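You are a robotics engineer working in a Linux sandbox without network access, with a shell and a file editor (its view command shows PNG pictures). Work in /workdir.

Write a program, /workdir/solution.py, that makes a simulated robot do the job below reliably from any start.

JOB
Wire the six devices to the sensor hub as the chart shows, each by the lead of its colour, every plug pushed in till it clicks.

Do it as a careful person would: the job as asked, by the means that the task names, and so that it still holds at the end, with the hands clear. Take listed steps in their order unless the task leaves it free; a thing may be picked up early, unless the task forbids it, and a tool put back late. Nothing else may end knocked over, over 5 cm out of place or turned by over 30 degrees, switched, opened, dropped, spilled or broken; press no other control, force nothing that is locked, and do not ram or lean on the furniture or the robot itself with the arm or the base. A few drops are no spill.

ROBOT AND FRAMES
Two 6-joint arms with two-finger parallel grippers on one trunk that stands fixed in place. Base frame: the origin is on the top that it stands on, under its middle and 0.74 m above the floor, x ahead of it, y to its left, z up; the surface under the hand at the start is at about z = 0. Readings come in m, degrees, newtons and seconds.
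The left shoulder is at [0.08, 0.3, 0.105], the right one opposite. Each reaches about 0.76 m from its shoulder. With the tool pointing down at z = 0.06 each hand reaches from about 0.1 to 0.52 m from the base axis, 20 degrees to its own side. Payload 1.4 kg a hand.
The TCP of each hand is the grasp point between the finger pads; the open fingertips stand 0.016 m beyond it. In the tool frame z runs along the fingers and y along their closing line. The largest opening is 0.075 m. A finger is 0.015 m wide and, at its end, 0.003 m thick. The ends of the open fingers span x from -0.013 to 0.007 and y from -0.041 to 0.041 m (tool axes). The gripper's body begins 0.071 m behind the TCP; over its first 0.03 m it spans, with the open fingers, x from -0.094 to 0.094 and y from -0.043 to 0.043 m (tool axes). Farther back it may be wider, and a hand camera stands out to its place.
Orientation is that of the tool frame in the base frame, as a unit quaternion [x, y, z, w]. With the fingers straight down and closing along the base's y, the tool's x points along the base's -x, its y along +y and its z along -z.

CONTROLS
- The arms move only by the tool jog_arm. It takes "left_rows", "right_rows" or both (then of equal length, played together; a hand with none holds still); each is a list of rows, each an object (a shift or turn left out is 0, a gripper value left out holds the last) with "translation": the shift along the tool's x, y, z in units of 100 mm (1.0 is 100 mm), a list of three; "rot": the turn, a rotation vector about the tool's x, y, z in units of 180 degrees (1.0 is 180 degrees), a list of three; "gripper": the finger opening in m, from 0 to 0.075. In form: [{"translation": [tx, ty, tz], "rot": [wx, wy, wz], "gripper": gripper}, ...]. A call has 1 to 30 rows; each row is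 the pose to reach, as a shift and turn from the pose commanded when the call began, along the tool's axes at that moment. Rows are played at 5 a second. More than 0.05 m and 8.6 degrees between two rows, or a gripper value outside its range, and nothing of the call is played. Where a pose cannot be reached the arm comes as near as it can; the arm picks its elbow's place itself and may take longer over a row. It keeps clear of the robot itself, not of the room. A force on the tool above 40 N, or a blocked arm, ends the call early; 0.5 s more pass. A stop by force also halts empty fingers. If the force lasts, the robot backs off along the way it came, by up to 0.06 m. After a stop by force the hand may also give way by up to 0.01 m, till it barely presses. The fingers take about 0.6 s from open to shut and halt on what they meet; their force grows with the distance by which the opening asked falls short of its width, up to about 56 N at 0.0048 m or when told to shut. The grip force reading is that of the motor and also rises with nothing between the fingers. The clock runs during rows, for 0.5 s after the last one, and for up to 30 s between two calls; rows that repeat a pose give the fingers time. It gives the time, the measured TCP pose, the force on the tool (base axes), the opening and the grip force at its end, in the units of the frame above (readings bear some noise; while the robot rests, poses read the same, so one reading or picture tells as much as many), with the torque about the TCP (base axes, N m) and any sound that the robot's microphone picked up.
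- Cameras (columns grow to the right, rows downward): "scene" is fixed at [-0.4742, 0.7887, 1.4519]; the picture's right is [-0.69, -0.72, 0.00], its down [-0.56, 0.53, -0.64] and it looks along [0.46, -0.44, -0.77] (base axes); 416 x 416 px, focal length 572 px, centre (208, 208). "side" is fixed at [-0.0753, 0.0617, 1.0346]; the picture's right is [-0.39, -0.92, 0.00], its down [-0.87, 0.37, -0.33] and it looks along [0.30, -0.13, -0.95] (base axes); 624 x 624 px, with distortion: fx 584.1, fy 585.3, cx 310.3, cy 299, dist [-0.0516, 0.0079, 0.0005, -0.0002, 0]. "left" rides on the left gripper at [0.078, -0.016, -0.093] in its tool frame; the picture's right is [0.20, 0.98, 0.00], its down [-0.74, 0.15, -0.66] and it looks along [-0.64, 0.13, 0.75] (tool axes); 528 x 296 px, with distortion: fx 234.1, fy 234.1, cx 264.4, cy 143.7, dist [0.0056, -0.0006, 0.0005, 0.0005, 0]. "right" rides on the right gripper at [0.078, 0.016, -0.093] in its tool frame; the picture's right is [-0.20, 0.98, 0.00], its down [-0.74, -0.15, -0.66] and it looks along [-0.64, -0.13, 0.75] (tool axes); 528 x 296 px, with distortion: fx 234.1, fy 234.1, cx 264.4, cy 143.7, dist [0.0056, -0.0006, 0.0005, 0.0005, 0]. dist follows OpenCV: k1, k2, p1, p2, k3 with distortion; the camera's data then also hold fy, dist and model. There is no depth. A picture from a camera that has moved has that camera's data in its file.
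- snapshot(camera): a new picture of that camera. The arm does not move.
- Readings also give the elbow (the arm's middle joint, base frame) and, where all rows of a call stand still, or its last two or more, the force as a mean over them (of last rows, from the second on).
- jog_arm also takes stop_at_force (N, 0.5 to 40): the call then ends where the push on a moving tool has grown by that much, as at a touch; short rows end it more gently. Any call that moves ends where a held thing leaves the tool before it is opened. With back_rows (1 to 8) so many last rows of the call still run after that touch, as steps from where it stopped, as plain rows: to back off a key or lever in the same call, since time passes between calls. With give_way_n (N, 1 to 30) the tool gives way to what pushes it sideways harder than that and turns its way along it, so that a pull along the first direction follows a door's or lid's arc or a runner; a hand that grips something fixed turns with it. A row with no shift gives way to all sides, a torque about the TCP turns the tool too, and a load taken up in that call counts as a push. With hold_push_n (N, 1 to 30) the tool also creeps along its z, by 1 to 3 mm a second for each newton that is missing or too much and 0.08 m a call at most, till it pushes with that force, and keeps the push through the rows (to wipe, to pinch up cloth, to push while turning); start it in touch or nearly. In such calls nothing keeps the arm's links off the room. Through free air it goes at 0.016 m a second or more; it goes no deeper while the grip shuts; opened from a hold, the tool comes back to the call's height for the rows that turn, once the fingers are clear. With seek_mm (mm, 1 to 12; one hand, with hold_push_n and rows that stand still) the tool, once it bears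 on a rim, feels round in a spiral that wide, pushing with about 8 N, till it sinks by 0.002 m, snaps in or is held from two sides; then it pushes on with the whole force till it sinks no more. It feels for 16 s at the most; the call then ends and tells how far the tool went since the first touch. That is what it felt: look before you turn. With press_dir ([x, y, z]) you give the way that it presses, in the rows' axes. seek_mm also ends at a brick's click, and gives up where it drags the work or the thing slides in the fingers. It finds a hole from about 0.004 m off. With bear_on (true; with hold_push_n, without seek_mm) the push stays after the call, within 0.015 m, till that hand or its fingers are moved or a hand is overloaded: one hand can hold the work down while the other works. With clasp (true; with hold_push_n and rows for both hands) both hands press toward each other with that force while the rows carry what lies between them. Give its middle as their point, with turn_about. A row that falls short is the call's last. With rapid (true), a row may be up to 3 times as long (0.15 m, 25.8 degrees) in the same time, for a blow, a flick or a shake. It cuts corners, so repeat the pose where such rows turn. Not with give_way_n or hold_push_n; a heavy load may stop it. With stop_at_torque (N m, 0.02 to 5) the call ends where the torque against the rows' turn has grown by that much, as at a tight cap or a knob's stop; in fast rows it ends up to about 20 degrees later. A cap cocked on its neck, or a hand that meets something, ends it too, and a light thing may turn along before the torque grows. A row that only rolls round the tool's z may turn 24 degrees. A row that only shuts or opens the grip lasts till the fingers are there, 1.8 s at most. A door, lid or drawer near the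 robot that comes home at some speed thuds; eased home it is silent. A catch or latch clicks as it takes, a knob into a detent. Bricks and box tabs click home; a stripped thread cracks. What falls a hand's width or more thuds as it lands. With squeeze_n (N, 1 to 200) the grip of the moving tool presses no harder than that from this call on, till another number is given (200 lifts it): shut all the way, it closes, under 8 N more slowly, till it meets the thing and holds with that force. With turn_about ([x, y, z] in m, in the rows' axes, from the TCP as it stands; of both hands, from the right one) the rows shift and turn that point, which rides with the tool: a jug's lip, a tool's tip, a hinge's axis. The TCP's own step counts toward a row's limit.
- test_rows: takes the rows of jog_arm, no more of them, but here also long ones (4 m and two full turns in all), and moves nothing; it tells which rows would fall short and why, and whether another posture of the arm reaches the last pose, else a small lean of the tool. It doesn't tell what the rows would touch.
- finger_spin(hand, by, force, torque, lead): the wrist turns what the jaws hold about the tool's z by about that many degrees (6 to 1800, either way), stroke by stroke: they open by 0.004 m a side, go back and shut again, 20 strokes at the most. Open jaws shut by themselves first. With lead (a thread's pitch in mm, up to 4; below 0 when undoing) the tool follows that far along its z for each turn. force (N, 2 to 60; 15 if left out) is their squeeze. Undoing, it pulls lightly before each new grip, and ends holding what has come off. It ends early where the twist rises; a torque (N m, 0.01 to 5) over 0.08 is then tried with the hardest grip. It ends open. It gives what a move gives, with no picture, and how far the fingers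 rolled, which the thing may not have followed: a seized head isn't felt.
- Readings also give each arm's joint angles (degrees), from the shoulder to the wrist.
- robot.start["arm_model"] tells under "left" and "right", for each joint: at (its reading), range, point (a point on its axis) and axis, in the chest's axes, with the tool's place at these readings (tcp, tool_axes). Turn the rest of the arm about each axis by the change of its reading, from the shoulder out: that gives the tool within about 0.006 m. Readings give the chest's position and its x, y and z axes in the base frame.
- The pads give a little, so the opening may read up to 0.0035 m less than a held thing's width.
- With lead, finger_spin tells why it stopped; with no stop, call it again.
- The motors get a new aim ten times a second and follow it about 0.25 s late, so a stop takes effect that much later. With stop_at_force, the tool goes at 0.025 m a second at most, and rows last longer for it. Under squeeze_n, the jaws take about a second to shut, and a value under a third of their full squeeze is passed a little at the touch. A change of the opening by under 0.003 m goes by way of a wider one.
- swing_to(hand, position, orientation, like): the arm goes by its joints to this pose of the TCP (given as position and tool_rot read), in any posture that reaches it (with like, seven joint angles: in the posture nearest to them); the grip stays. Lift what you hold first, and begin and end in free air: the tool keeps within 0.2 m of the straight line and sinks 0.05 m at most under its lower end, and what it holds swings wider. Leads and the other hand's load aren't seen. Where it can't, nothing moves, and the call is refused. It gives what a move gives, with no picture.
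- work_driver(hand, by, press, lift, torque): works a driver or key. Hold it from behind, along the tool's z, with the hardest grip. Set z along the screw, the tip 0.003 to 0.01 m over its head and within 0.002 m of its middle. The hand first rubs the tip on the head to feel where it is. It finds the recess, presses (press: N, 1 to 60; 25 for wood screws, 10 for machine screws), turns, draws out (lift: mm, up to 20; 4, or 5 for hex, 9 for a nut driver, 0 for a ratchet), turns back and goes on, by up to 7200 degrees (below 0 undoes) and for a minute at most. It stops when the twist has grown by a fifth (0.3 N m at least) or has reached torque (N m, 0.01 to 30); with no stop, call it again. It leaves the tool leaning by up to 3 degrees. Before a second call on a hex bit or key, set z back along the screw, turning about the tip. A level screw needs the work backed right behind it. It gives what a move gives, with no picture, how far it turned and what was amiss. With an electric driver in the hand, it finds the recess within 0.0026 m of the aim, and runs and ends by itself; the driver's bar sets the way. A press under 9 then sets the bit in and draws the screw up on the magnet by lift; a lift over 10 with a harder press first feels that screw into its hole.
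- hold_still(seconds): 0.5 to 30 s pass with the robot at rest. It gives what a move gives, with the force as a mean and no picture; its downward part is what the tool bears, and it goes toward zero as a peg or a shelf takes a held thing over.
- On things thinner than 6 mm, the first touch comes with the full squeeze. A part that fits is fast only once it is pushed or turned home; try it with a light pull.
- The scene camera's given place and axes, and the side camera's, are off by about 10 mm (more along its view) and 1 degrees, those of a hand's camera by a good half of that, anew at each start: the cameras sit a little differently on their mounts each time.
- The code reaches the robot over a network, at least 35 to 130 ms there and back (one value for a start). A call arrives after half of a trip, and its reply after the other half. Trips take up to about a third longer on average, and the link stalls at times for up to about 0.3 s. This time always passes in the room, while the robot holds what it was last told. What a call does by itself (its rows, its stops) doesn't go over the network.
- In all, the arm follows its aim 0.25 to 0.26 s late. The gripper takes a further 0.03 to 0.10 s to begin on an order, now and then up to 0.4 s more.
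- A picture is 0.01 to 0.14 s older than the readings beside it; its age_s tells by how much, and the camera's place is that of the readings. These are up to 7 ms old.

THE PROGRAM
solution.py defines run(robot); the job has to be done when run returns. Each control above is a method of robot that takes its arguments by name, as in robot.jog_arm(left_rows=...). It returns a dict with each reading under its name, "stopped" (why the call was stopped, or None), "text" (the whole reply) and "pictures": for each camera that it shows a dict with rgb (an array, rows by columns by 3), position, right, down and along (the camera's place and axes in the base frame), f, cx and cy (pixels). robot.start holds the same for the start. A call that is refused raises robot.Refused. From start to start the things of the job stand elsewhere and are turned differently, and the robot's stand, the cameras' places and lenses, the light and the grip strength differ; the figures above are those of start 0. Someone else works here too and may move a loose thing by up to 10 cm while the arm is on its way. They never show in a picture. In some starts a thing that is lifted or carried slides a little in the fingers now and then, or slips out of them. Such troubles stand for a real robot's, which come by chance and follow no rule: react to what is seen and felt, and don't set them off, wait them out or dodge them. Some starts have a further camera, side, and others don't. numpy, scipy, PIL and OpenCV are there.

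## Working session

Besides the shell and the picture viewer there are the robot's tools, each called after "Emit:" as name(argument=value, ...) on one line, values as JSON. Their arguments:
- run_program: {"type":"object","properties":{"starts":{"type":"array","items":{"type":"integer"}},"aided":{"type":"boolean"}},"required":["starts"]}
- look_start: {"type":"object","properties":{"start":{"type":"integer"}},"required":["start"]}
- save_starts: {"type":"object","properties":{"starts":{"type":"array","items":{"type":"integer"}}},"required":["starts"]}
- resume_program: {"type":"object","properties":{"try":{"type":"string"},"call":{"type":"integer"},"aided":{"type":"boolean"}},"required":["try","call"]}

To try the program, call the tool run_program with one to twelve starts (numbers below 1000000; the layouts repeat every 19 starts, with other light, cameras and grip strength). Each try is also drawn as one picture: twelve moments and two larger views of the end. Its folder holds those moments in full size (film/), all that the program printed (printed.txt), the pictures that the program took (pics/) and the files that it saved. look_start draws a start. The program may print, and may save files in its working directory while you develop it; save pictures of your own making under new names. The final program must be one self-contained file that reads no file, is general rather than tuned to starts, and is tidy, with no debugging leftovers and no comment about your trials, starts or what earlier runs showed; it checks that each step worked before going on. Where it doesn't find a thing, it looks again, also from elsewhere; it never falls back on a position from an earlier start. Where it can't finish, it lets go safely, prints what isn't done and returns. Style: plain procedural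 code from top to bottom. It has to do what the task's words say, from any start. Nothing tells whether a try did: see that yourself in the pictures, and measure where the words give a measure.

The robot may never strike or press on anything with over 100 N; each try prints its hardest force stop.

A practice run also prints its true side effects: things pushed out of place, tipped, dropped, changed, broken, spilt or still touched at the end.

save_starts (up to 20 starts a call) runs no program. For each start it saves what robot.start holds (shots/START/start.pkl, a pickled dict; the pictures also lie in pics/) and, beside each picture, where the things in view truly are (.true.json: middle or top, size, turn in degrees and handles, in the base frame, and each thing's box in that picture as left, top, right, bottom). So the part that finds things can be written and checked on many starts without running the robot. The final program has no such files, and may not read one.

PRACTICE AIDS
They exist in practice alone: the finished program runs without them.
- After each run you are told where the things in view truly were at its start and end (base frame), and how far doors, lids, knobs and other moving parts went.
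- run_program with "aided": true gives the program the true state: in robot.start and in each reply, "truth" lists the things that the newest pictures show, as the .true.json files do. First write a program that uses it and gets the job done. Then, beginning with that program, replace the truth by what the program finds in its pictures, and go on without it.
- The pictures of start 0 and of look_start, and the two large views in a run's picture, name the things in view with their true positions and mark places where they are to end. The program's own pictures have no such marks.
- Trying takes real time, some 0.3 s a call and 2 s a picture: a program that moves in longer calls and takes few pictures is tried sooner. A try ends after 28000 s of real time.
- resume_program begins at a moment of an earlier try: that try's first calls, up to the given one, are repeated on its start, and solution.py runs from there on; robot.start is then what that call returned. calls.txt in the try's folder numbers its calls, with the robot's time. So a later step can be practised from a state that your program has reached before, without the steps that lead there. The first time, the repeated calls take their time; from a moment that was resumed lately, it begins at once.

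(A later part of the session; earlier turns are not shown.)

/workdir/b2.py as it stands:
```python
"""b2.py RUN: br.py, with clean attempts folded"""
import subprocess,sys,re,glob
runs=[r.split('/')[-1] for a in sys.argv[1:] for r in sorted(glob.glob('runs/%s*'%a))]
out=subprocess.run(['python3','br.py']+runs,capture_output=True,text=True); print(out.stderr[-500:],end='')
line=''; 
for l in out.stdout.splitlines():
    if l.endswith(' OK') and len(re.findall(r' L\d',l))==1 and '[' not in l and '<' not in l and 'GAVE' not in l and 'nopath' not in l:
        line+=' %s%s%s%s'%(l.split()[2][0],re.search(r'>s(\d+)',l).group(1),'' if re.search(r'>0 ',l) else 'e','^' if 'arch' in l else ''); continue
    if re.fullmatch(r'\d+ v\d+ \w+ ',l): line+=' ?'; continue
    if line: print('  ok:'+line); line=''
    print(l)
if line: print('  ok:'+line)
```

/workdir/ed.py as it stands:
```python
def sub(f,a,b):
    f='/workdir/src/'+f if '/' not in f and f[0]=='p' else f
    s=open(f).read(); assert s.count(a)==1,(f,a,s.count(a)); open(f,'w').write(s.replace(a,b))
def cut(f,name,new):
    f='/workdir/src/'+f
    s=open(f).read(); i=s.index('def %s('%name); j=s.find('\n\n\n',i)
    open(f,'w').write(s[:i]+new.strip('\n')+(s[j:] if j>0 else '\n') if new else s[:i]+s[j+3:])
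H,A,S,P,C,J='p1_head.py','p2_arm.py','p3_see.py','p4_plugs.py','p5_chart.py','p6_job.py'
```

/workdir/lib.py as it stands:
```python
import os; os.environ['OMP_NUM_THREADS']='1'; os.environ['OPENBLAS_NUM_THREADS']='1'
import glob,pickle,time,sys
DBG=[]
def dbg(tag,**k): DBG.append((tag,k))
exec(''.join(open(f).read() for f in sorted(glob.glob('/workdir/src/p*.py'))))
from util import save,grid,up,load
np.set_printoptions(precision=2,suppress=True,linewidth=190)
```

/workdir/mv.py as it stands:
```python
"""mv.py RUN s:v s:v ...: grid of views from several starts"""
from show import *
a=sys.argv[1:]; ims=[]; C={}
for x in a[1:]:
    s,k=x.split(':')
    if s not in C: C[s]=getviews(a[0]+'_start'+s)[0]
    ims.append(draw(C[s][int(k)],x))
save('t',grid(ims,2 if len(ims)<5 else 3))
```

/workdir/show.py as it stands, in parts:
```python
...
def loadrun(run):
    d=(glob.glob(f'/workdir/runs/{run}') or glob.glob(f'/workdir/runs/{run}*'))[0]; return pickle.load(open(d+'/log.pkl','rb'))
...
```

```bash
cd /workdir; python3 b2.py 022
```

```text
== 022_start0  plan y3 g4 g0 o2 y1 p7 o6 b9 b5 g10 p11 g8
  ok: y3 g4 g0^ o2 y1e p7 o6e b9
338 v54 blue 296,-312 y-48 m0.01 >s5 r hov55 m0.01 p-2/0 E94,320,239,25,28,35>-17 NOGRIP 6.0 drag
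356 v56 blue 258,-324 y-67 m0.01 >s5 r hov57 m0.01 p-2/0 E0,46,44,70,28,35>0 G1.4 m0.04 arch6 A-1.7 m0.09 L60:-2/0/2 A0.4 m0.07 L62:0/5/11 OK
412 v63 gree 319,-336 y20 m0.01|341,-396 y20 m0.01 >s10 r hov64 m0.01 p-1/0 E0,15,22,25,28,35>0 G1.3 m0.07 A-0.0 m0.08 L67:0/3/8 [436 blocked] GAVE/9 OK
  ok: p11 g8
== 022_start13  nopath[326, 21, 140] plan o2 y3 g4 p7 b9 g10 g8 p11 o6 g0 y1 b5
  ok: o2 y3 g4 ? g0^ y1^ p7 b9 g10 b5^ ? ? g8 ?
432 v67 purp 287,37 y73 m0.01 >s11 r hov68 m0.01 p-0 E0,15,22,25,28,35>0 G2.2 m0.02 A0.8 m0.04 L71:7/10/16 [461 F 50 N]/12 A-0.0 m0.06 L73:5/10/17 OK
  ok: o6
== 022_start2  plan y3 g4 g0 o2 y1 p7 o6 b9 b5 g10 p11 g8
  ok: y3 g4 g0^
163 v29 oran 370,331 y0 m0.01|370,266 y-0 m0.14 >s2 l hov30 m0.10 p-1/0 E73,15,22,36,28,35>26 NOGRIP 25.3
180 v31 oran 369,333 y0 m0.01|370,268 y-0 m0.14 >s2 l hov32 m0.10 p-1/0 E79,60,22,36,28,35>42 NOGRIP 25.5
198 v33 oran 369,333 y0 m0.01|369,269 y0 m0.13 >s2 l hov34 m0.09 p-1/0 E81,60,67,35,28,35>-30 NOGRIP 2.5 drag
  ok: o2 y1 p7 o6e b9 b5^ g10 ? ?
487 v72 purp 338,-109 y-77 m0.03 >s11 l(0, 39) hov73 m0.01 p-1 E0,15,22,25,71,83>0 G0.5 m0.09 arch1 nopath[317, -204, 72] down
  ok: g8
549 v80 purp 332,-135 y-57 m0.01 >s11 r hov81 m0.01 p-2 E45,15,22,25,28,35>26 G2.2 m0.05 A-2.3 m0.22 L84:-1/1/3 L85:-1/1/4 L86:-1/1/3 A-2.4 m0.19 L88:-1/1/3 down
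650 v89 purp 414,-363 y2 m0.07 >s11 r hov90 m0.09 p-0 E45,60,31,36,40>-17 NOGRIP 6.3 drag
  ok: ? ? ?
673 v94 purp 363,-362 y-8 m0.05 >s11 r hov95 m0.04 p-1 E45,60,22,70,28,35>42 G0.1 m0.20 A-0.6 m0.20 L98:-0/2/5 L99:-1/2/5 L100:-0/2/5 L101:-0/2/5 A-0.2 m0.20 L103:-0/2/4 L104:-0/2/4 down
802 v105 purp 388,-374 y-10 m0.08 >s11 r hov106 m0.10 p-0 E45,60,67,79,40,35>-45 NOGRIP 0.0
818 v107 purp 388,-374 y-10 m0.08 >s11 r hov108 m0.11 p1 E45,60,67,80,41,80>-30 NOGRIP 0.0
832 v109 purp 397,-364 y-5 m0.08 >s11 r hov110 m0.10 p-1 E45,60,67,80,86,80>0 G-0.3 m0.21 A-1.1 m0.18 L113
== 022_start3  REACH plan y3 g4 g0 o2 y1 p7 b9 g10 g8 p11 b5 o6
  ok: y3 g4 g0^ o2 y1^ p7 b9
311 v48 gree 345,-273 y7 m0.01|353,-338 y7 m0.01 >s10 r hov49 m0.01 p-1/0 E28,81,26,25,28,35>-17 NOGRIP 6.2 drag REACH REACH REACH REACH REACH REACH REACH REACH [339 F 40 N] REACH REACH REACH
347 v50 blue 390,-262 y-7 m0.01 >s5 r REACH REACH REACH REACH REACH REACH REACH REACH REACH REACH REACH
375 v51 blue 390,-262 y-7 m0.01 >s5 r REACH REACH REACH REACH REACH REACH REACH REACH REACH REACH REACH
402 v52 blue 392,-262 y-7 m0.01 >s5 r REACH REACH REACH REACH REACH REACH REACH REACH REACH REACH REACH
429 v53 blue 391,-262 y-7 m0.01 >s5 r REACH REACH REACH REACH REACH REACH REACH REACH REACH REACH REACH
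  ok: ? ? ? ? ? ?
475 v60 gree  REACH REACH REACH REACH REACH REACH REACH REACH REACH REACH
  ok: ? ? ? ? ? ?
516 v67 gree  REACH REACH REACH REACH REACH REACH REACH REACH REACH REACH
  ok: ? ? ? ? ? ?
558 v74 gree  REACH REACH
567 v75 purp  REACH REACH
577 v76 purp  REACH REACH REACH
589 v77 purp  REACH REACH
598 v78 purp  REACH REACH REACH
  ok: ?
611 v80 purp  REACH REACH REACH
  ok: ?
623 v82 purp  REACH REACH
632 v83 purp  REACH REACH
643 v84 purp  REACH REACH REACH
655 v85 purp  REACH REACH
663 v86 purp  REACH REACH REACH
  ok: ?
676 v88 purp  REACH REACH REACH
  ok: ?
689 v90 purp  REACH REACH
698 v91 purp  REACH REACH
708 v92 purp  REACH REACH REACH
720 v93 purp  REACH REACH
729 v94 purp  REACH REACH REACH
  ok: ?
742 v96 purp  REACH REACH REACH
  ok: ?
754 v98 purp  REACH REACH
764 v99 purp  REACH REACH
774 v100 purp  REACH REACH REACH
786 v101 purp  REACH REACH
795 v102 purp  REACH REACH REACH
  ok: ?
808 v104 purp  REACH REACH REACH
  ok: ? ?
823 v107 oran 334,393 y35 m0.01 >s6 l hov108 m0.01 p-2/0 E132,15,22,41,28,35>26 G0.2 m0.01 A0.2 m0.02 L111
== 022_start4  plan y3 g4 o2 y1 p7 b9 b5 g10 g8 p11 o6 g0
  ok: y3 g4 o2 g0 y1e p7e b9 b5^
374 v54 oran 404,335 y40 m0.19 >s6 l hov55 m0.12 p-3/0 E2,30,28,37>0 G-0.6 minf <pop> A-1.4 m0.44 L58:6/9/12 A-3.2 minf L60:7/9/19 OK EMPTY0
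  ok: ? ?
450 v69 grey 425,109 y132 m0.13 >s0 NO GRIP
453 v70 grey 414,126 y135 m0.07 >s0 l(180, 39) hov71 m0.25 p-11/33 E0,119,73>0 G1.6 minf down
477 v73 grey 349,189 y124 m0.27 >s0 l(180, 20) hov74 m0.30 p-7/15 E94,15,22,153,187,237>26 NOGRIP 24.5
496 v75 grey 351,192 y124 m0.26 >s0 l(180, 20) hov76 m0.27 p-8/14 E121,60,22,168,206,290>42 NOGRIP 24.7
  ok: g10
553 v82 purp 363,-162 y-80 m0.03 >s11 l(0, 39) hov83 m0.01 p-5 E0,15,22,25,28,35>0 G1.6 m0.08 arch1 down
  ok: ? g8^ p11e
675 v96 grey 352,191 y124 m0.24 >s0 l(180, 20) hov97 m0.29 p-9/14 E140,60,67,169,222,295>26 NOGRIP 24.5
694 v98 grey 354,195 y122 m0.24 >s0 l(180, 20) hov99 m0.28 p-9/14 E103,105,67,169,205,277>42 NOGRIP 24.5
713 v100 grey 355,194 y122 m0.23 >s0 l(180, 20) hov101 m0.34 p-5/14 E146,105,112,160,149,217>26 NOGRIP 24.8
733 v102 grey 356,196 y120 m0.22 >s0 l(180, 20) hov103 m0.30 p-9/14 E150,150,112,175,170,253>42 NOGRIP 24.8
753 v104 grey 356,195 y120 m0.22 >s0 l(180, 20) hov105 m0.26 p-8/14 E133,150,157,182,214,266>0 G0.7 m0.80 down
777 v107 grey 337,229 y117 m0.24 >s0 l(180, 20) hov108 m0.32 p5/0 E90,150,157,25,47,122>-17 NOGRIP 6.5 drag
796 v109 grey 350,186 y117 m0.24 >s0 l(180, 20) hov110 m0.25 p-2/8 E112,150,157,171,206,338>0 G0.0 m0.88 down
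820 v112 grey 323,218 y127 m0.16 >s0 l(180, 20) hov113 m0.30 p5/0 E135,150,157,70,28,46>-30 NOGRIP 2.2 drag
838 v114 grey 337,191 y128 m0.24 >s0 l(180, 20) hov115 m0.25 p0/4 E136,150,157,71,78,128>-17 NOGRIP 2.6 drag
== 022_start6  plan y3 g4 g0 o2 y1 p7 o6 b9 b5 g10 p11 g8
54 v14 yell 393,19 y-9 m0.01|404,81 y-1 m0.01 >s3 l hov15 m0.01 p-2/0 E0,15,22,25,28,35>0 G1.3 m0.01 A-0.0 m0.03 L18:1/2/4 A0.2 m0.04 L20:-0/2/4 L21:1/3/8/14 OK
  ok: g4
154 v27 grey 422,340 y-98 m0.24 >s0 NO GRIP
  ok: o2 ? ? g0 y1 p7 o6 b9e
379 v60 blue 361,-267 y-26 m0.01 >s5 r hov61 m0.01 p-3/0 E35,147,285,25,28,35>-17 NOGRIP 6.3 drag
  ok: ? ? b5^ g10 p11^
519 v79 gree 417,-347 y-4 m0.11 >s8 r hov80 m0.17 p-2/0 E197,163,87,39>-45 NOGRIP 2.1 drag
  ok: ? g8
```

```bash
cd /workdir; cat > t12.py <<'EOF'
from show import *
L,st,job=loadrun('022_start3')
for tag,t,c,d,truth in L:
    if tag=='move' and 318<t<350: print('%.0f'%t,'move',d['arm'],(d['goal'][:3,3]*1e3).round(),(d['off'][:3]*1e3).round())
    if tag=='stopped' and (t<50 or 320<t<345): print(t,c,d['why'] and d['why'][:60],d['text'][:250].replace('\n',' | '))
EOF
python3 t12.py; python3 mv.py 022 2:72 2:80 2:88 4:54 4:55 4:56 4:70 4:73 4:114
```

```text
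17.3 11 None 831, -0.2952, 0.0989] | right_tool_rot: [-0.117, 0.911, 0.029, 0.394] | right_ft_force: [0.0, 0.3, -1.9] | right_torque: [-0.03, -0.03, -0.05] | right_finger_gap: 0.0751 | right_grasp_force: 0.1 | right_joint angles: [-4.7, -46.1, 0.0, 147.7, 33.0, 78.3, -14.4] | 
318 move right [ 317. -278.   18.] [-3. -1. -0.]
322 move right [ 266. -281.   24.] [ 1. -2.  2.]
324.2 219 None on: [0.272, -0.2865, 0.0694] | right_tool_rot: [0.045, 0.913, 0.0, 0.406] | right_ft_force: [0.1, -0.4, -2.2] | right_torque: [-0.01, -0.05, 0.02] | right_finger_gap: 0.0251 | right_grasp_force: 0.0 | right_joint angles: [7.6, -51.8, 0.0, 156.7, 27.8, 97.6, 9.9]
326.4 221 None .2686, -0.287, 0.0642] | right_tool_rot: [0.051, 0.916, -0.008, 0.397] | right_ft_force: [-0.2, -1.3, -2.7] | right_torque: [-0.04, -0.06, 0.01] | right_finger_gap: 0.0751 | right_grasp_force: 0.0 | right_joint angles: [8.9, -51.3, 0.0, 157.0, 28.4, 99.7, 11.2] | 
328.3 223 None [0.271, -0.2858, 0.0691] | right_tool_rot: [0.052, 0.917, -0.002, 0.396] | right_ft_force: [-0.5, 0.3, -3.7] | right_torque: [-0.04, -0.05, -0.01] | right_finger_gap: 0.0751 | right_grasp_force: 0.1 | right_joint angles: [8.4, -50.6, 0.0, 155.7, 28.8, 98.7, 11.2
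330.2 225 None 0.2693, -0.2857, 0.0649] | right_tool_rot: [0.051, 0.918, -0.003, 0.394] | right_ft_force: [0.2, 0.6, -1.3] | right_torque: [-0.04, -0.03, 0.01] | right_finger_gap: 0.0751 | right_grasp_force: 0.1 | right_joint angles: [8.5, -50.8, 0.0, 156.6, 28.4, 98.7, 11.2] | 
332.1 227 None  [0.2692, -0.2851, 0.0642] | right_tool_rot: [0.05, 0.917, -0.002, 0.396] | right_ft_force: [-1.1, 0.1, -2.7] | right_torque: [-0.01, -0.05, -0.03] | right_finger_gap: 0.0751 | right_grasp_force: 0.0 | right_joint angles: [8.6, -51.2, 0.0, 157.0, 28.2, 98.7, 11.
334.0 229 None n: [0.2702, -0.2849, 0.0663] | right_tool_rot: [0.05, 0.917, 0.0, 0.395] | right_ft_force: [-0.1, 0.0, -2.4] | right_torque: [0.01, -0.04, 0.02] | right_finger_gap: 0.0751 | right_grasp_force: 0.1 | right_joint angles: [8.5, -50.8, 0.0, 156.3, 28.4, 98.5, 11.2] | 
335.9 231 None  [0.2701, -0.2864, 0.0664] | right_tool_rot: [0.053, 0.916, -0.003, 0.397] | right_ft_force: [-0.1, -0.8, -3.0] | right_torque: [0.0, -0.05, 0.01] | right_finger_gap: 0.0751 | right_grasp_force: 0.1 | right_joint angles: [8.3, -51.0, 0.0, 156.5, 28.4, 98.7, 11.2
337.5 233 None tion: [0.272, -0.2853, 0.0646] | right_tool_rot: [0.05, 0.914, -0.001, 0.404] | right_ft_force: [0.4, 0.5, -1.3] | right_torque: [0.02, -0.06, 0.01] | right_finger_gap: 0.0751 | right_grasp_force: 0.0 | right_joint angles: [8.5, -51.3, 0.0, 157.5, 26.8, 98.7, 11
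338.8 234 stopped in row 1 (right hand): the force on the tool passed  -0.008, 0.367] | right_ft_force: [-0.7, -1.2, -1.0] | right_torque: [-0.01, -0.06, 0.01] | right_finger_gap: 0.0751 | right_grasp_force: 0.0 | right_joint angles: [8.3, -49.6, 0.0, 161.9, 25.3, 98.4, 10.7] | right_elbow: [-0.119, -0.3259, 0.2761] | right joints al
339.6 235 None rot: [0.045, 0.928, -0.007, 0.37] | right_ft_force: [1.1, -0.6, -3.0] | right_torque: [-0.01, -0.03, 0.06] | right_finger_gap: 0.0751 | right_grasp_force: 0.1 | right_joint angles: [8.5, -50.2, 0.0, 160.0, 27.4, 98.5, 10.7] | right_elbow: [-0.1208, -0.327, 0.273
341.3 237 None rot: [0.046, 0.929, -0.008, 0.366] | right_ft_force: [-0.2, 0.3, -1.9] | right_torque: [0.02, -0.08, -0.01] | right_finger_gap: 0.0751 | right_grasp_force: 0.1 | right_joint angles: [8.3, -49.9, 0.0, 160.0, 27.6, 98.4, 10.6] | right_elbow: [-0.1199, -0.326, 0.27
342.9 239 None rot: [0.044, 0.929, -0.007, 0.368] | right_ft_force: [0.9, -0.3, -0.9] | right_torque: [0.05, -0.03, -0.01] | right_finger_gap: 0.0751 | right_grasp_force: 0.0 | right_joint angles: [8.4, -50.3, 0.0, 160.4, 27.4, 98.4, 10.7] | right_elbow: [-0.1211, -0.3271, 0.2
347 move left [220.   0. 135.] [0. 4. 1.]
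```

View /workdir/v/t.png

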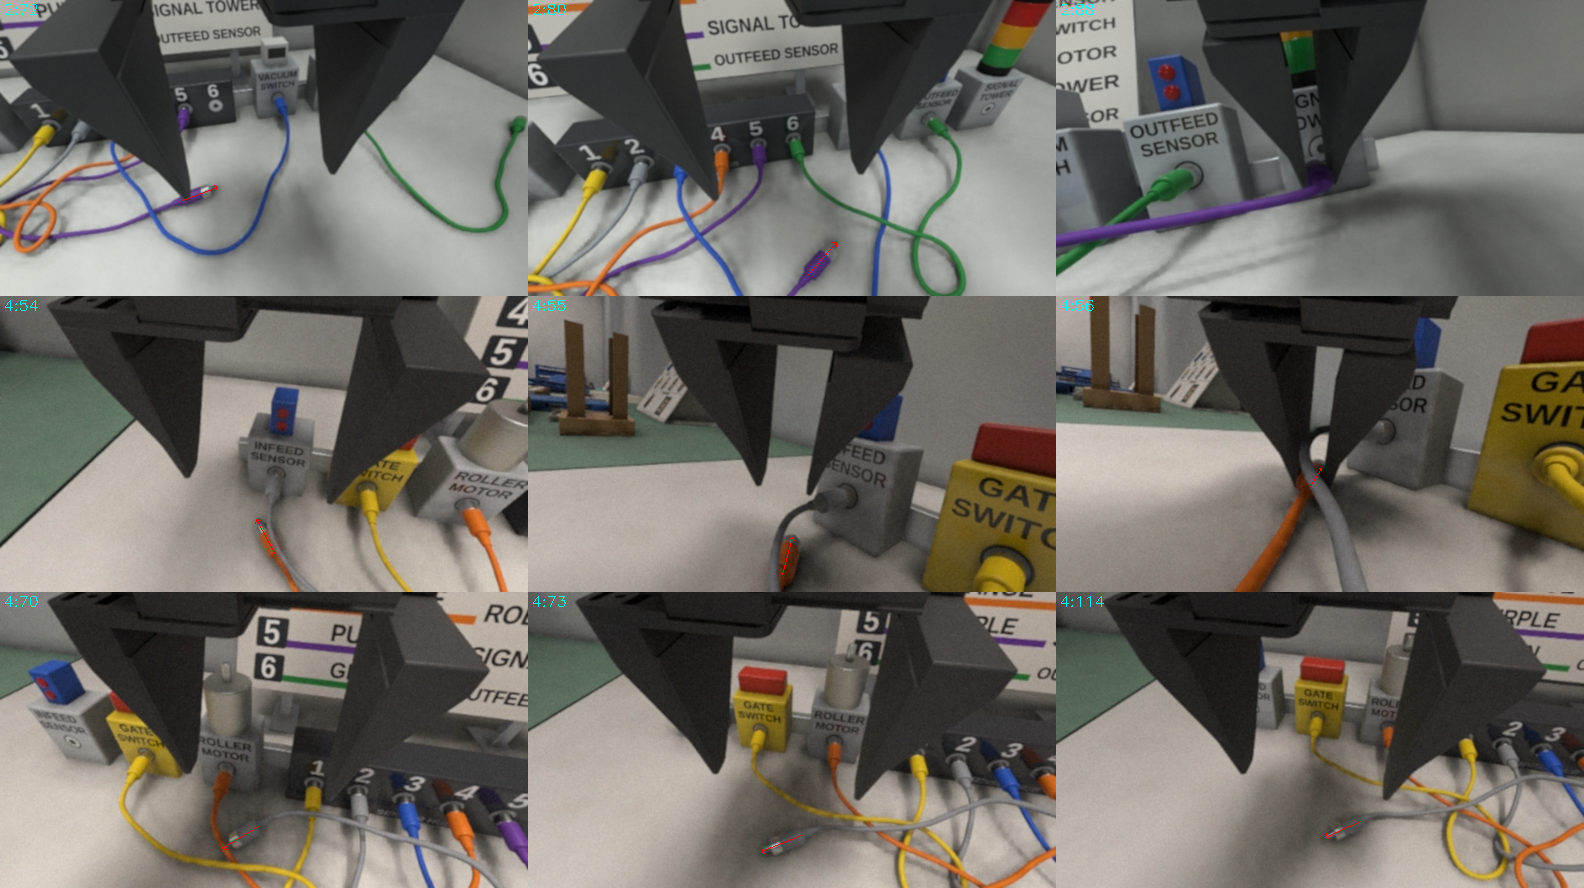

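```bash
cd /workdir && wc -l src/*.py && cat src/p1_head.py src/p2_arm.py
```

```text
  112 src/p1_head.py
  231 src/p2_arm.py
  227 src/p3_see.py
  152 src/p4_plugs.py
    6 src/p5_chart.py
  514 src/p6_job.py
 1242 total
"""Wire six devices to a sensor hub as the chart behind it shows.

The hand cameras find the sockets, read the chart and find the plugs. Each plug
is gripped from behind as it lies, carried to its socket, lined up by sight and
pushed in till it clicks. Lengths are in metres and poses are 4x4 matrices in
the base frame. A plug's frame has x along its pin; a socket's has x into it.
"""
import cv2
import numpy as np
from scipy import ndimage
from scipy.optimize import least_squares, linear_sum_assignment
from scipy.spatial.transform import Rotation

MM = 0.001
DEG = np.pi / 180

# The sockets from left to right: three devices, the hub's six ports, three devices.
SOCKET_PLACES = np.array([374, 284, 194, 105, 63, 21, -21, -63, -105, -194, -284, -374]) * MM
HUB_PORTS = range(3, 9)
DEVICES = (0, 1, 2, 9, 10, 11)
SOCKET_HEIGHT = 35 * MM
HUB_TOP, DEVICE_TOP, TOWER_TOP = 72 * MM, 122 * MM, 165 * MM

# A plug as cylinders (from, to, radius) along its axis, measured from its middle.
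PLUG_SLEEVE = np.array([[-35, -25, 2.1], [-25, -21.3, 3.0], [-21.3, -17.6, 3.6],
                        [-17.6, -14, 4.15], [-14, 7.5, 7.0]]) * MM
PLUG_METAL = np.array([[7.5, 16, 6.9], [16, 24.5, 2.4]]) * MM
CABLE_ROOM = np.array([[-60, -36, 4.5]]) * MM
OWN_CABLE = np.array([[-45, -25, 4], [-90, -45, 8]]) * MM
PLUG_RADIUS, PLUG_FOOT, PIN_END, PIN_DEPTH = 7 * MM, 15 * MM, 25 * MM, 9 * MM
# How far a plug may be taken from its seated twin with the cable still slack.
TETHER = 0.34

# How far a plug may be from a guess: along, aside, up, yaw and dip.
LYING_SPREAD = np.array([15 * MM, 15 * MM, 1 * MM, 30 * DEG, 2 * DEG])
HOVER_SPREAD = np.array([10 * MM, 10 * MM, 0, 10 * DEG, 8 * DEG])
GRIPPED_SPREAD = np.array([0, 0, 1.5 * MM, 0, 2 * DEG])
CARRIED_SPREAD = np.array([0, 0, 2 * MM, 0, 0])

# Hue (degrees) and saturation of the leads. Grey is told by its bluish cast.
HUES = {'orange': (25, 0.80), 'yellow': (50, 0.76), 'green': (132, 0.60),
        'blue': (223, 0.73), 'purple': (268, 0.59)}
COLOURS = (*HUES, 'grey')

# A finger as cross-sections in tool axes: z, least x, greatest x, thickness.
FINGER = np.array([[16, -4, 7, 3], [-5, -19, 7, 7], [-44, -48, 8, 25], [-58, -65, 9, 29]]) * MM
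FINGERTIP = np.array([6, 1.7, 15.3]) * MM
FINGER_ENDS = np.array([[7, 0, 16], [-4, 0, 16]]) * MM
GRIPPER_BODY = np.array([[x, y, z] for x in (-94, 9) for y in (-43, 43) for z in (-71, -101)]) * MM
PAD = np.array([1.2, 0, 10.5]) * MM
GRIP_TILT, GRIP_BACK = 39, 5.5 * MM
WIDE, NARROW = 0.075, 0.025
TIP_CLEARANCE, HOVER, LOW = 1.2 * MM, 50 * MM, 0.085

# Where the fingers may come down along a plug, how wide, and how much clutter that is worth.
# From ahead they slide back to the plug. From behind they drag it out by its tail.
ENTRIES = [(0, NARROW, 0), (0.026, 0.012, 15), (0.042, 0.003, 22),
           (-0.017, 0.016, 25), (-0.03, 0.014, 28), (-0.045, 0.016, 35)]

# Where the pin is aimed from a socket's middle, try by try, as it tends to slide down when it meets the face.
AIMS = np.array([(0, 1), (0, -2.5), (0, 5.5), (3.5, 1), (-3.5, 1), (0, -7)]) * MM
# The stages of a push: newtons, and how far the pin must have gone in before.
PUSHES = [(9, 0), (16, 0), (19, 5.5 * MM), (22, 7 * MM)]

# Where a plug is looked for first while it has not been seen.
UNSEEN = np.eye(4) + np.outer([0.33, 0, 0, 0], [0, 0, 0, 1])

# The joints, from the shoulder out: play through friction, and stiffness in N m / rad.
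JOINT_PLAY = np.array([0.06, 0.13, 0.15, 0.45, 0.45, 0.48]) * DEG
JOINT_STIFFNESS = np.array([300, 300, 300, 11, 11, 11])
ARM_ERRORS = 22


# ---------------------------------------------------------------- geometry

def turned(vector):
    return cv2.Rodrigues(np.asarray(vector, float))[0]


def pose(position=(0, 0, 0), axes=np.eye(3)):
    result = np.eye(4)
    result[:3, :3], result[:3, 3] = axes, position
    return result


def nudged(start, twist):
    return pose(start[:3, 3] + twist[:3], turned(twist[3:]) @ start[:3, :3])


def twist_between(start, end):
    turn = Rotation.from_matrix(end[:3, :3] @ start[:3, :3].T).as_rotvec()
    return np.r_[end[:3, 3] - start[:3, 3], turn]


def placed(frame, points):
    return np.asarray(points) @ frame[:3, :3].T + frame[:3, 3]


def attitude(yaw=0, tilt=0, roll=0):
    """Tool axes for fingers that point down, then lean ahead by tilt (all in degrees)."""
    lean = Rotation.from_euler('ZXY', [yaw, roll, -tilt], degrees=True).as_matrix()
    return lean @ np.diag([-1.0, 1.0, -1.0])


def yaw_of(frame):
    return np.arctan2(frame[1, 0], frame[0, 0])


def level(position, yaw):
    return pose(position, turned([0, 0, yaw]))


# ---------------------------------------------------------------- the arms

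def make_arm(start, name):
    model = start['arm_model'][name]
    joints = [i for i, axis in enumerate(model['axis']) if any(axis)]
    chest = pose(start['chest position'], np.array(start['chest axes']).T)
    axes = np.array(model['axis'])[joints] @ chest[:3, :3].T
    tool_axes = Rotation.from_matrix(np.array(model['tool_axes']).T).as_matrix()
    arm = {'name': name, 'side': 1 if name == 'left' else -1,
           'axes': axes / np.linalg.norm(axes, axis=1, keepdims=True),
           'points': placed(chest, np.array(model['point'])[joints]),
           'zero': np.array(model['at'])[joints] * DEG,
           'range': np.array(model['range'])[joints].T * DEG,
           'tool': chest @ pose(model['tcp'], tool_axes), 'joints': joints,
           'errors': np.zeros(ARM_ERRORS), 'sag': np.zeros(6), 'way': np.zeros(6),
           'opening': WIDE}
    take_readings(arm, start)
    arm['aim'] = arm['command'] = arm['now']
    picture = start['pictures'][name]
    arm['mount'] = np.linalg.inv(read_pose(arm, start)) @ picture_pose(picture)
    arm['unmount'] = np.linalg.inv(arm['mount'])
    arm['lens'] = make_lens(picture)
    return arm


def read_pose(arm, reply):
    axes = Rotation.from_quat(reply[arm['name'] + '_tool_rot']).as_matrix()
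    return pose(reply[arm['name'] + '_position'], axes)


def take_readings(arm, reply):
    """Note the finger gap, the force and the joint angles, refined by the finer reading of the pose."""
    angles = np.array(reply[arm['name'] + '_joint angles'])[arm['joints']] * DEG
    tool, jacobian = chain(arm, angles)
    finer = np.linalg.lstsq(jacobian, twist_between(tool, read_pose(arm, reply)), rcond=0.01)[0]
    arm['now'], arm['gap'] = angles + finer, reply[arm['name'] + '_finger_gap']
    arm['force'] = np.array(reply[arm['name'] + '_ft_force'])


def chain(arm, angles):
    """The tool's pose as the motors read it, and its Jacobian."""
    frame, axes, points = np.eye(4), np.zeros((6, 3)), np.zeros((6, 3))
    for i, angle in enumerate(angles - arm['zero']):
        axis, point = arm['axes'][i], arm['points'][i]
        axes[i], points[i] = frame[:3, :3] @ axis, placed(frame, point)
        turn = turned(axis * angle)
        frame = frame @ pose(point - turn @ point, turn)
    tool = frame @ arm['tool']
    return tool, np.vstack([np.cross(axes, tool[:3, 3] - points).T, axes.T])


def error_twists(tool, jacobian):
    """How each unknown error of an arm, at its likely size, displaces the tool."""
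    load = -jacobian[2, 1:5] / (0.3, 0.3, 0.1, 0.1)
    twists = np.zeros((6, ARM_ERRORS))
    twists[:, :6] = jacobian * 2 * DEG
    twists[:, 6:10] = jacobian[:, 1:5] * load * DEG
    twists[:3, 10:16] = np.hstack([np.eye(3) * 10 * MM, tool[:3, :3] * 6 * MM])
    twists[3:, 16:22] = np.hstack([np.eye(3) * 0.7 * DEG, tool[:3, :3] * 1.5 * DEG])
    return twists


def true_chain(arm, angles):
    """Where the tool really is at these joint readings, and its Jacobian."""
    tool, jacobian = chain(arm, angles)
    return nudged(tool, error_twists(tool, jacobian) @ arm['errors']), jacobian


def hand_pose(arm):
    return true_chain(arm, arm['now'])[0]


def solve(arm, goal, angles):
    """Joint angles near the given ones that bring the tool to goal, or None."""
    low, high = arm['range'][0] + 2 * DEG, arm['range'][1] - 2 * DEG
    for _ in range(30):
        tool, jacobian = true_chain(arm, angles)
        miss = twist_between(tool, goal)
        if np.abs(miss[:3]).max() < 0.05 * MM and np.abs(miss[3:]).max() < 0.02 * DEG:
            return angles
        step = np.linalg.solve(jacobian.T @ jacobian + 1e-5 * np.eye(6), jacobian.T @ miss)
        angles = np.clip(angles + step * min(1, 0.4 / np.abs(step).max()), low, high)
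    return None


def strain(arm, goal):
    """Near 0 for a pose in the middle of all joint ranges, 1 at a limit, inf out of reach."""
    from_shoulder = (goal @ arm['mount'])[:3, 3] - arm['points'][0]
    if goal[0, 3] < 0.2 or (np.hypot(*from_shoulder[:2]) < 0.085 and goal[2, 3] < 0.12):
        return np.inf
    angles = solve(arm, goal, arm['zero'])
    if angles is None:
        return np.inf
    low, high = arm['range']
    return np.max(((2 * angles - low - high) / (high - low)) ** 2)


def trace(arm, goals, pace):
    """Joint angles for each row of a path by straight lines through goals, or None."""
    angles, path = arm['aim'], []
    start = true_chain(arm, angles)[0]
    for goal in goals:
        twist = twist_between(start, goal)
        count = 1 + int(max(np.linalg.norm(twist[:3]) / pace, np.linalg.norm(twist[3:]) / (6 * DEG)))
        for row in range(1, count + 1):
            angles = solve(arm, nudged(start, twist * row / count), angles)
            if angles is None:
                return None
            path.append(angles)
        start = goal
    return path


def start_afresh(arm):
    """Follow the robot, which has dropped its command and holds the arm where it is."""
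    arm['aim'] = arm['command'] = arm['now']


def play(job, arm, commands):
    """Send joint commands to the arm as jog rows. False if the robot ended the call early."""
    for first in range(0, len(commands), 30):
        start, rows = chain(arm, arm['command'])[0], []
        for command in commands[first:first + 30]:
            twist = twist_between(start, chain(arm, command)[0]).reshape(2, 3) @ start[:3, :3]
            rows.append({'translation': list(twist[0] * 10), 'rot': list(twist[1] / np.pi),
                         'gripper': arm['opening']})
        reply = job['robot'].jog_arm(**{arm['name'] + '_rows': rows})
        take_readings(arm, reply)
        arm['command'] = command
        job['heard'] += ' ' + str(reply.get('heard', ''))
        job['pops'] += 'pop' in str(reply.get('heard', ''))
        arm['cramped'] = 'out of reach' in reply['text']
        if reply['stopped'] or arm['cramped']:
            dbg('stopped', why=reply['stopped'], text=reply['text'][-600:])
            start_afresh(arm)
            return False
    return True


def move(job, arm, goals, pace=0.03, rest=3, touching=False):
    """Take the tool through goals, leading each joint by its play. False if it didn't get there."""
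    path = trace(arm, goals, pace)
    if path is None:
        dbg('no path', goal=goals[-1])
        return False
    commands, before, first = [], arm['now'], arm['command']
    for angles in path:
        arm['way'] = np.where(np.abs(angles - before) > 0.03 * DEG, np.sign(angles - before), arm['way'])
        commands.append(angles + arm['sag'] + arm['way'] * JOINT_PLAY)
        before = angles
    if not play(job, arm, commands + commands[-1:] * rest):
        if arm['cramped']:
            reached = np.argmin(np.linalg.norm(np.array(commands) - arm['now'], axis=1))
            play(job, arm, ([first] + commands)[reached::-1][:5])
            arm['aim'] = arm['command'] - arm['sag']
        return False
    arm['aim'] = path[-1]
    dbg('move', arm=arm['name'], goal=goals[-1], off=twist_between(goals[-1], hand_pose(arm)), rest=rest, touching=touching)
    off = np.linalg.norm(twist_between(goals[-1], hand_pose(arm))[:3])
    if off > 0.03 and np.linalg.norm(arm['force']) < 6:
        dbg('note', s='RESYNC')
        start_afresh(arm)
    elif rest >= 2 and not touching:
        limit = 0.5 * DEG + 3 * JOINT_PLAY
        arm['sag'] = np.clip(arm['sag'] + arm['aim'] - arm['now'], -limit, limit)
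    return off < (0.03 if touching else 0.015)


def settle(job, arm, goal, within=1.0 * MM, pace=0.015, tries=4):
    """Move to goal and correct till the pads are that close to their place across the plug."""
    for _ in range(tries):
        if not move(job, arm, [goal], pace, rest=2):
            return False
        miss = (placed(hand_pose(arm), PAD) - placed(goal, PAD)) @ goal[:3, :3]
        if max(abs(miss[1]), np.hypot(miss[0], miss[2]) / 1.5) < within:
            break
    return True


def set_fingers(job, arm, opening):
    arm['opening'] = opening
    return play(job, arm, [arm['command']] * 2)


def lean_on(job, arm, goal, point, force):
    """Bend the soft joints about goal so that the tool's point pushes with force, and keeps its attitude."""
    angles = solve(arm, goal, arm['aim'])
    arm['aim'] = arm['aim'] if angles is None else angles
    tool, jacobian = true_chain(arm, arm['aim'])
    torques = jacobian.T @ np.r_[force, np.cross(tool[:3, :3] @ point, force)]
    change = arm['aim'] + arm['sag'] + torques / JOINT_STIFFNESS - arm['command']
    count = 1 + int(np.linalg.norm(change) / (2.5 * DEG))
    return play(job, arm, [arm['command'] + change * min(row / count, 1) for row in range(1, count + 2)])


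def keeps_pushing(job, arm):
    """Whether a hard push still holds. The robot may drop one unannounced between two calls."""
    before = np.linalg.norm(arm['force'])
    if play(job, arm, [arm['command']]) and (before < 15 or np.linalg.norm(arm['force']) > before / 2):
        return True
    dbg('note', s='GAVE')
    start_afresh(arm)
    return False


def finger_corners(gap, side):
    """The corners of a finger's cross-sections in tool axes."""
    return np.array([[[x, side * (gap / 2 + y), z] for x in (back, front) for y in (0, thickness)]
                     for z, back, front, thickness in FINGER])


def travel(job, arm, goal, pace=0.03, rest=3):
    """Go to goal by way of the free air above the leads and before the rail."""
    def aloft(frame):
        x, y, z = frame[:3, 3]
        return pose([min(x, job['rail'][0] - 0.06), y, max(z, LOW)], frame[:3, :3])

    start = true_chain(arm, arm['aim'])[0]
    twist = twist_between(start, goal)
    if np.linalg.norm(twist[:3]) < 0.05 and np.linalg.norm(twist[3:]) < 12 * DEG:
        return move(job, arm, [goal], pace, rest)
    goals = [aloft(start), aloft(goal), goal]
    if trace(arm, goals, pace) is None:
        goals.insert(1, pose([0.32, arm['side'] * 0.22, 0.15], attitude(tilt=25)))
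    return move(job, arm, goals, pace, rest)


def park(job, arm):
    return travel(job, arm, pose([0.27, arm['side'] * 0.38, 0.2], attitude(tilt=15)), pace=0.04, rest=0)
```

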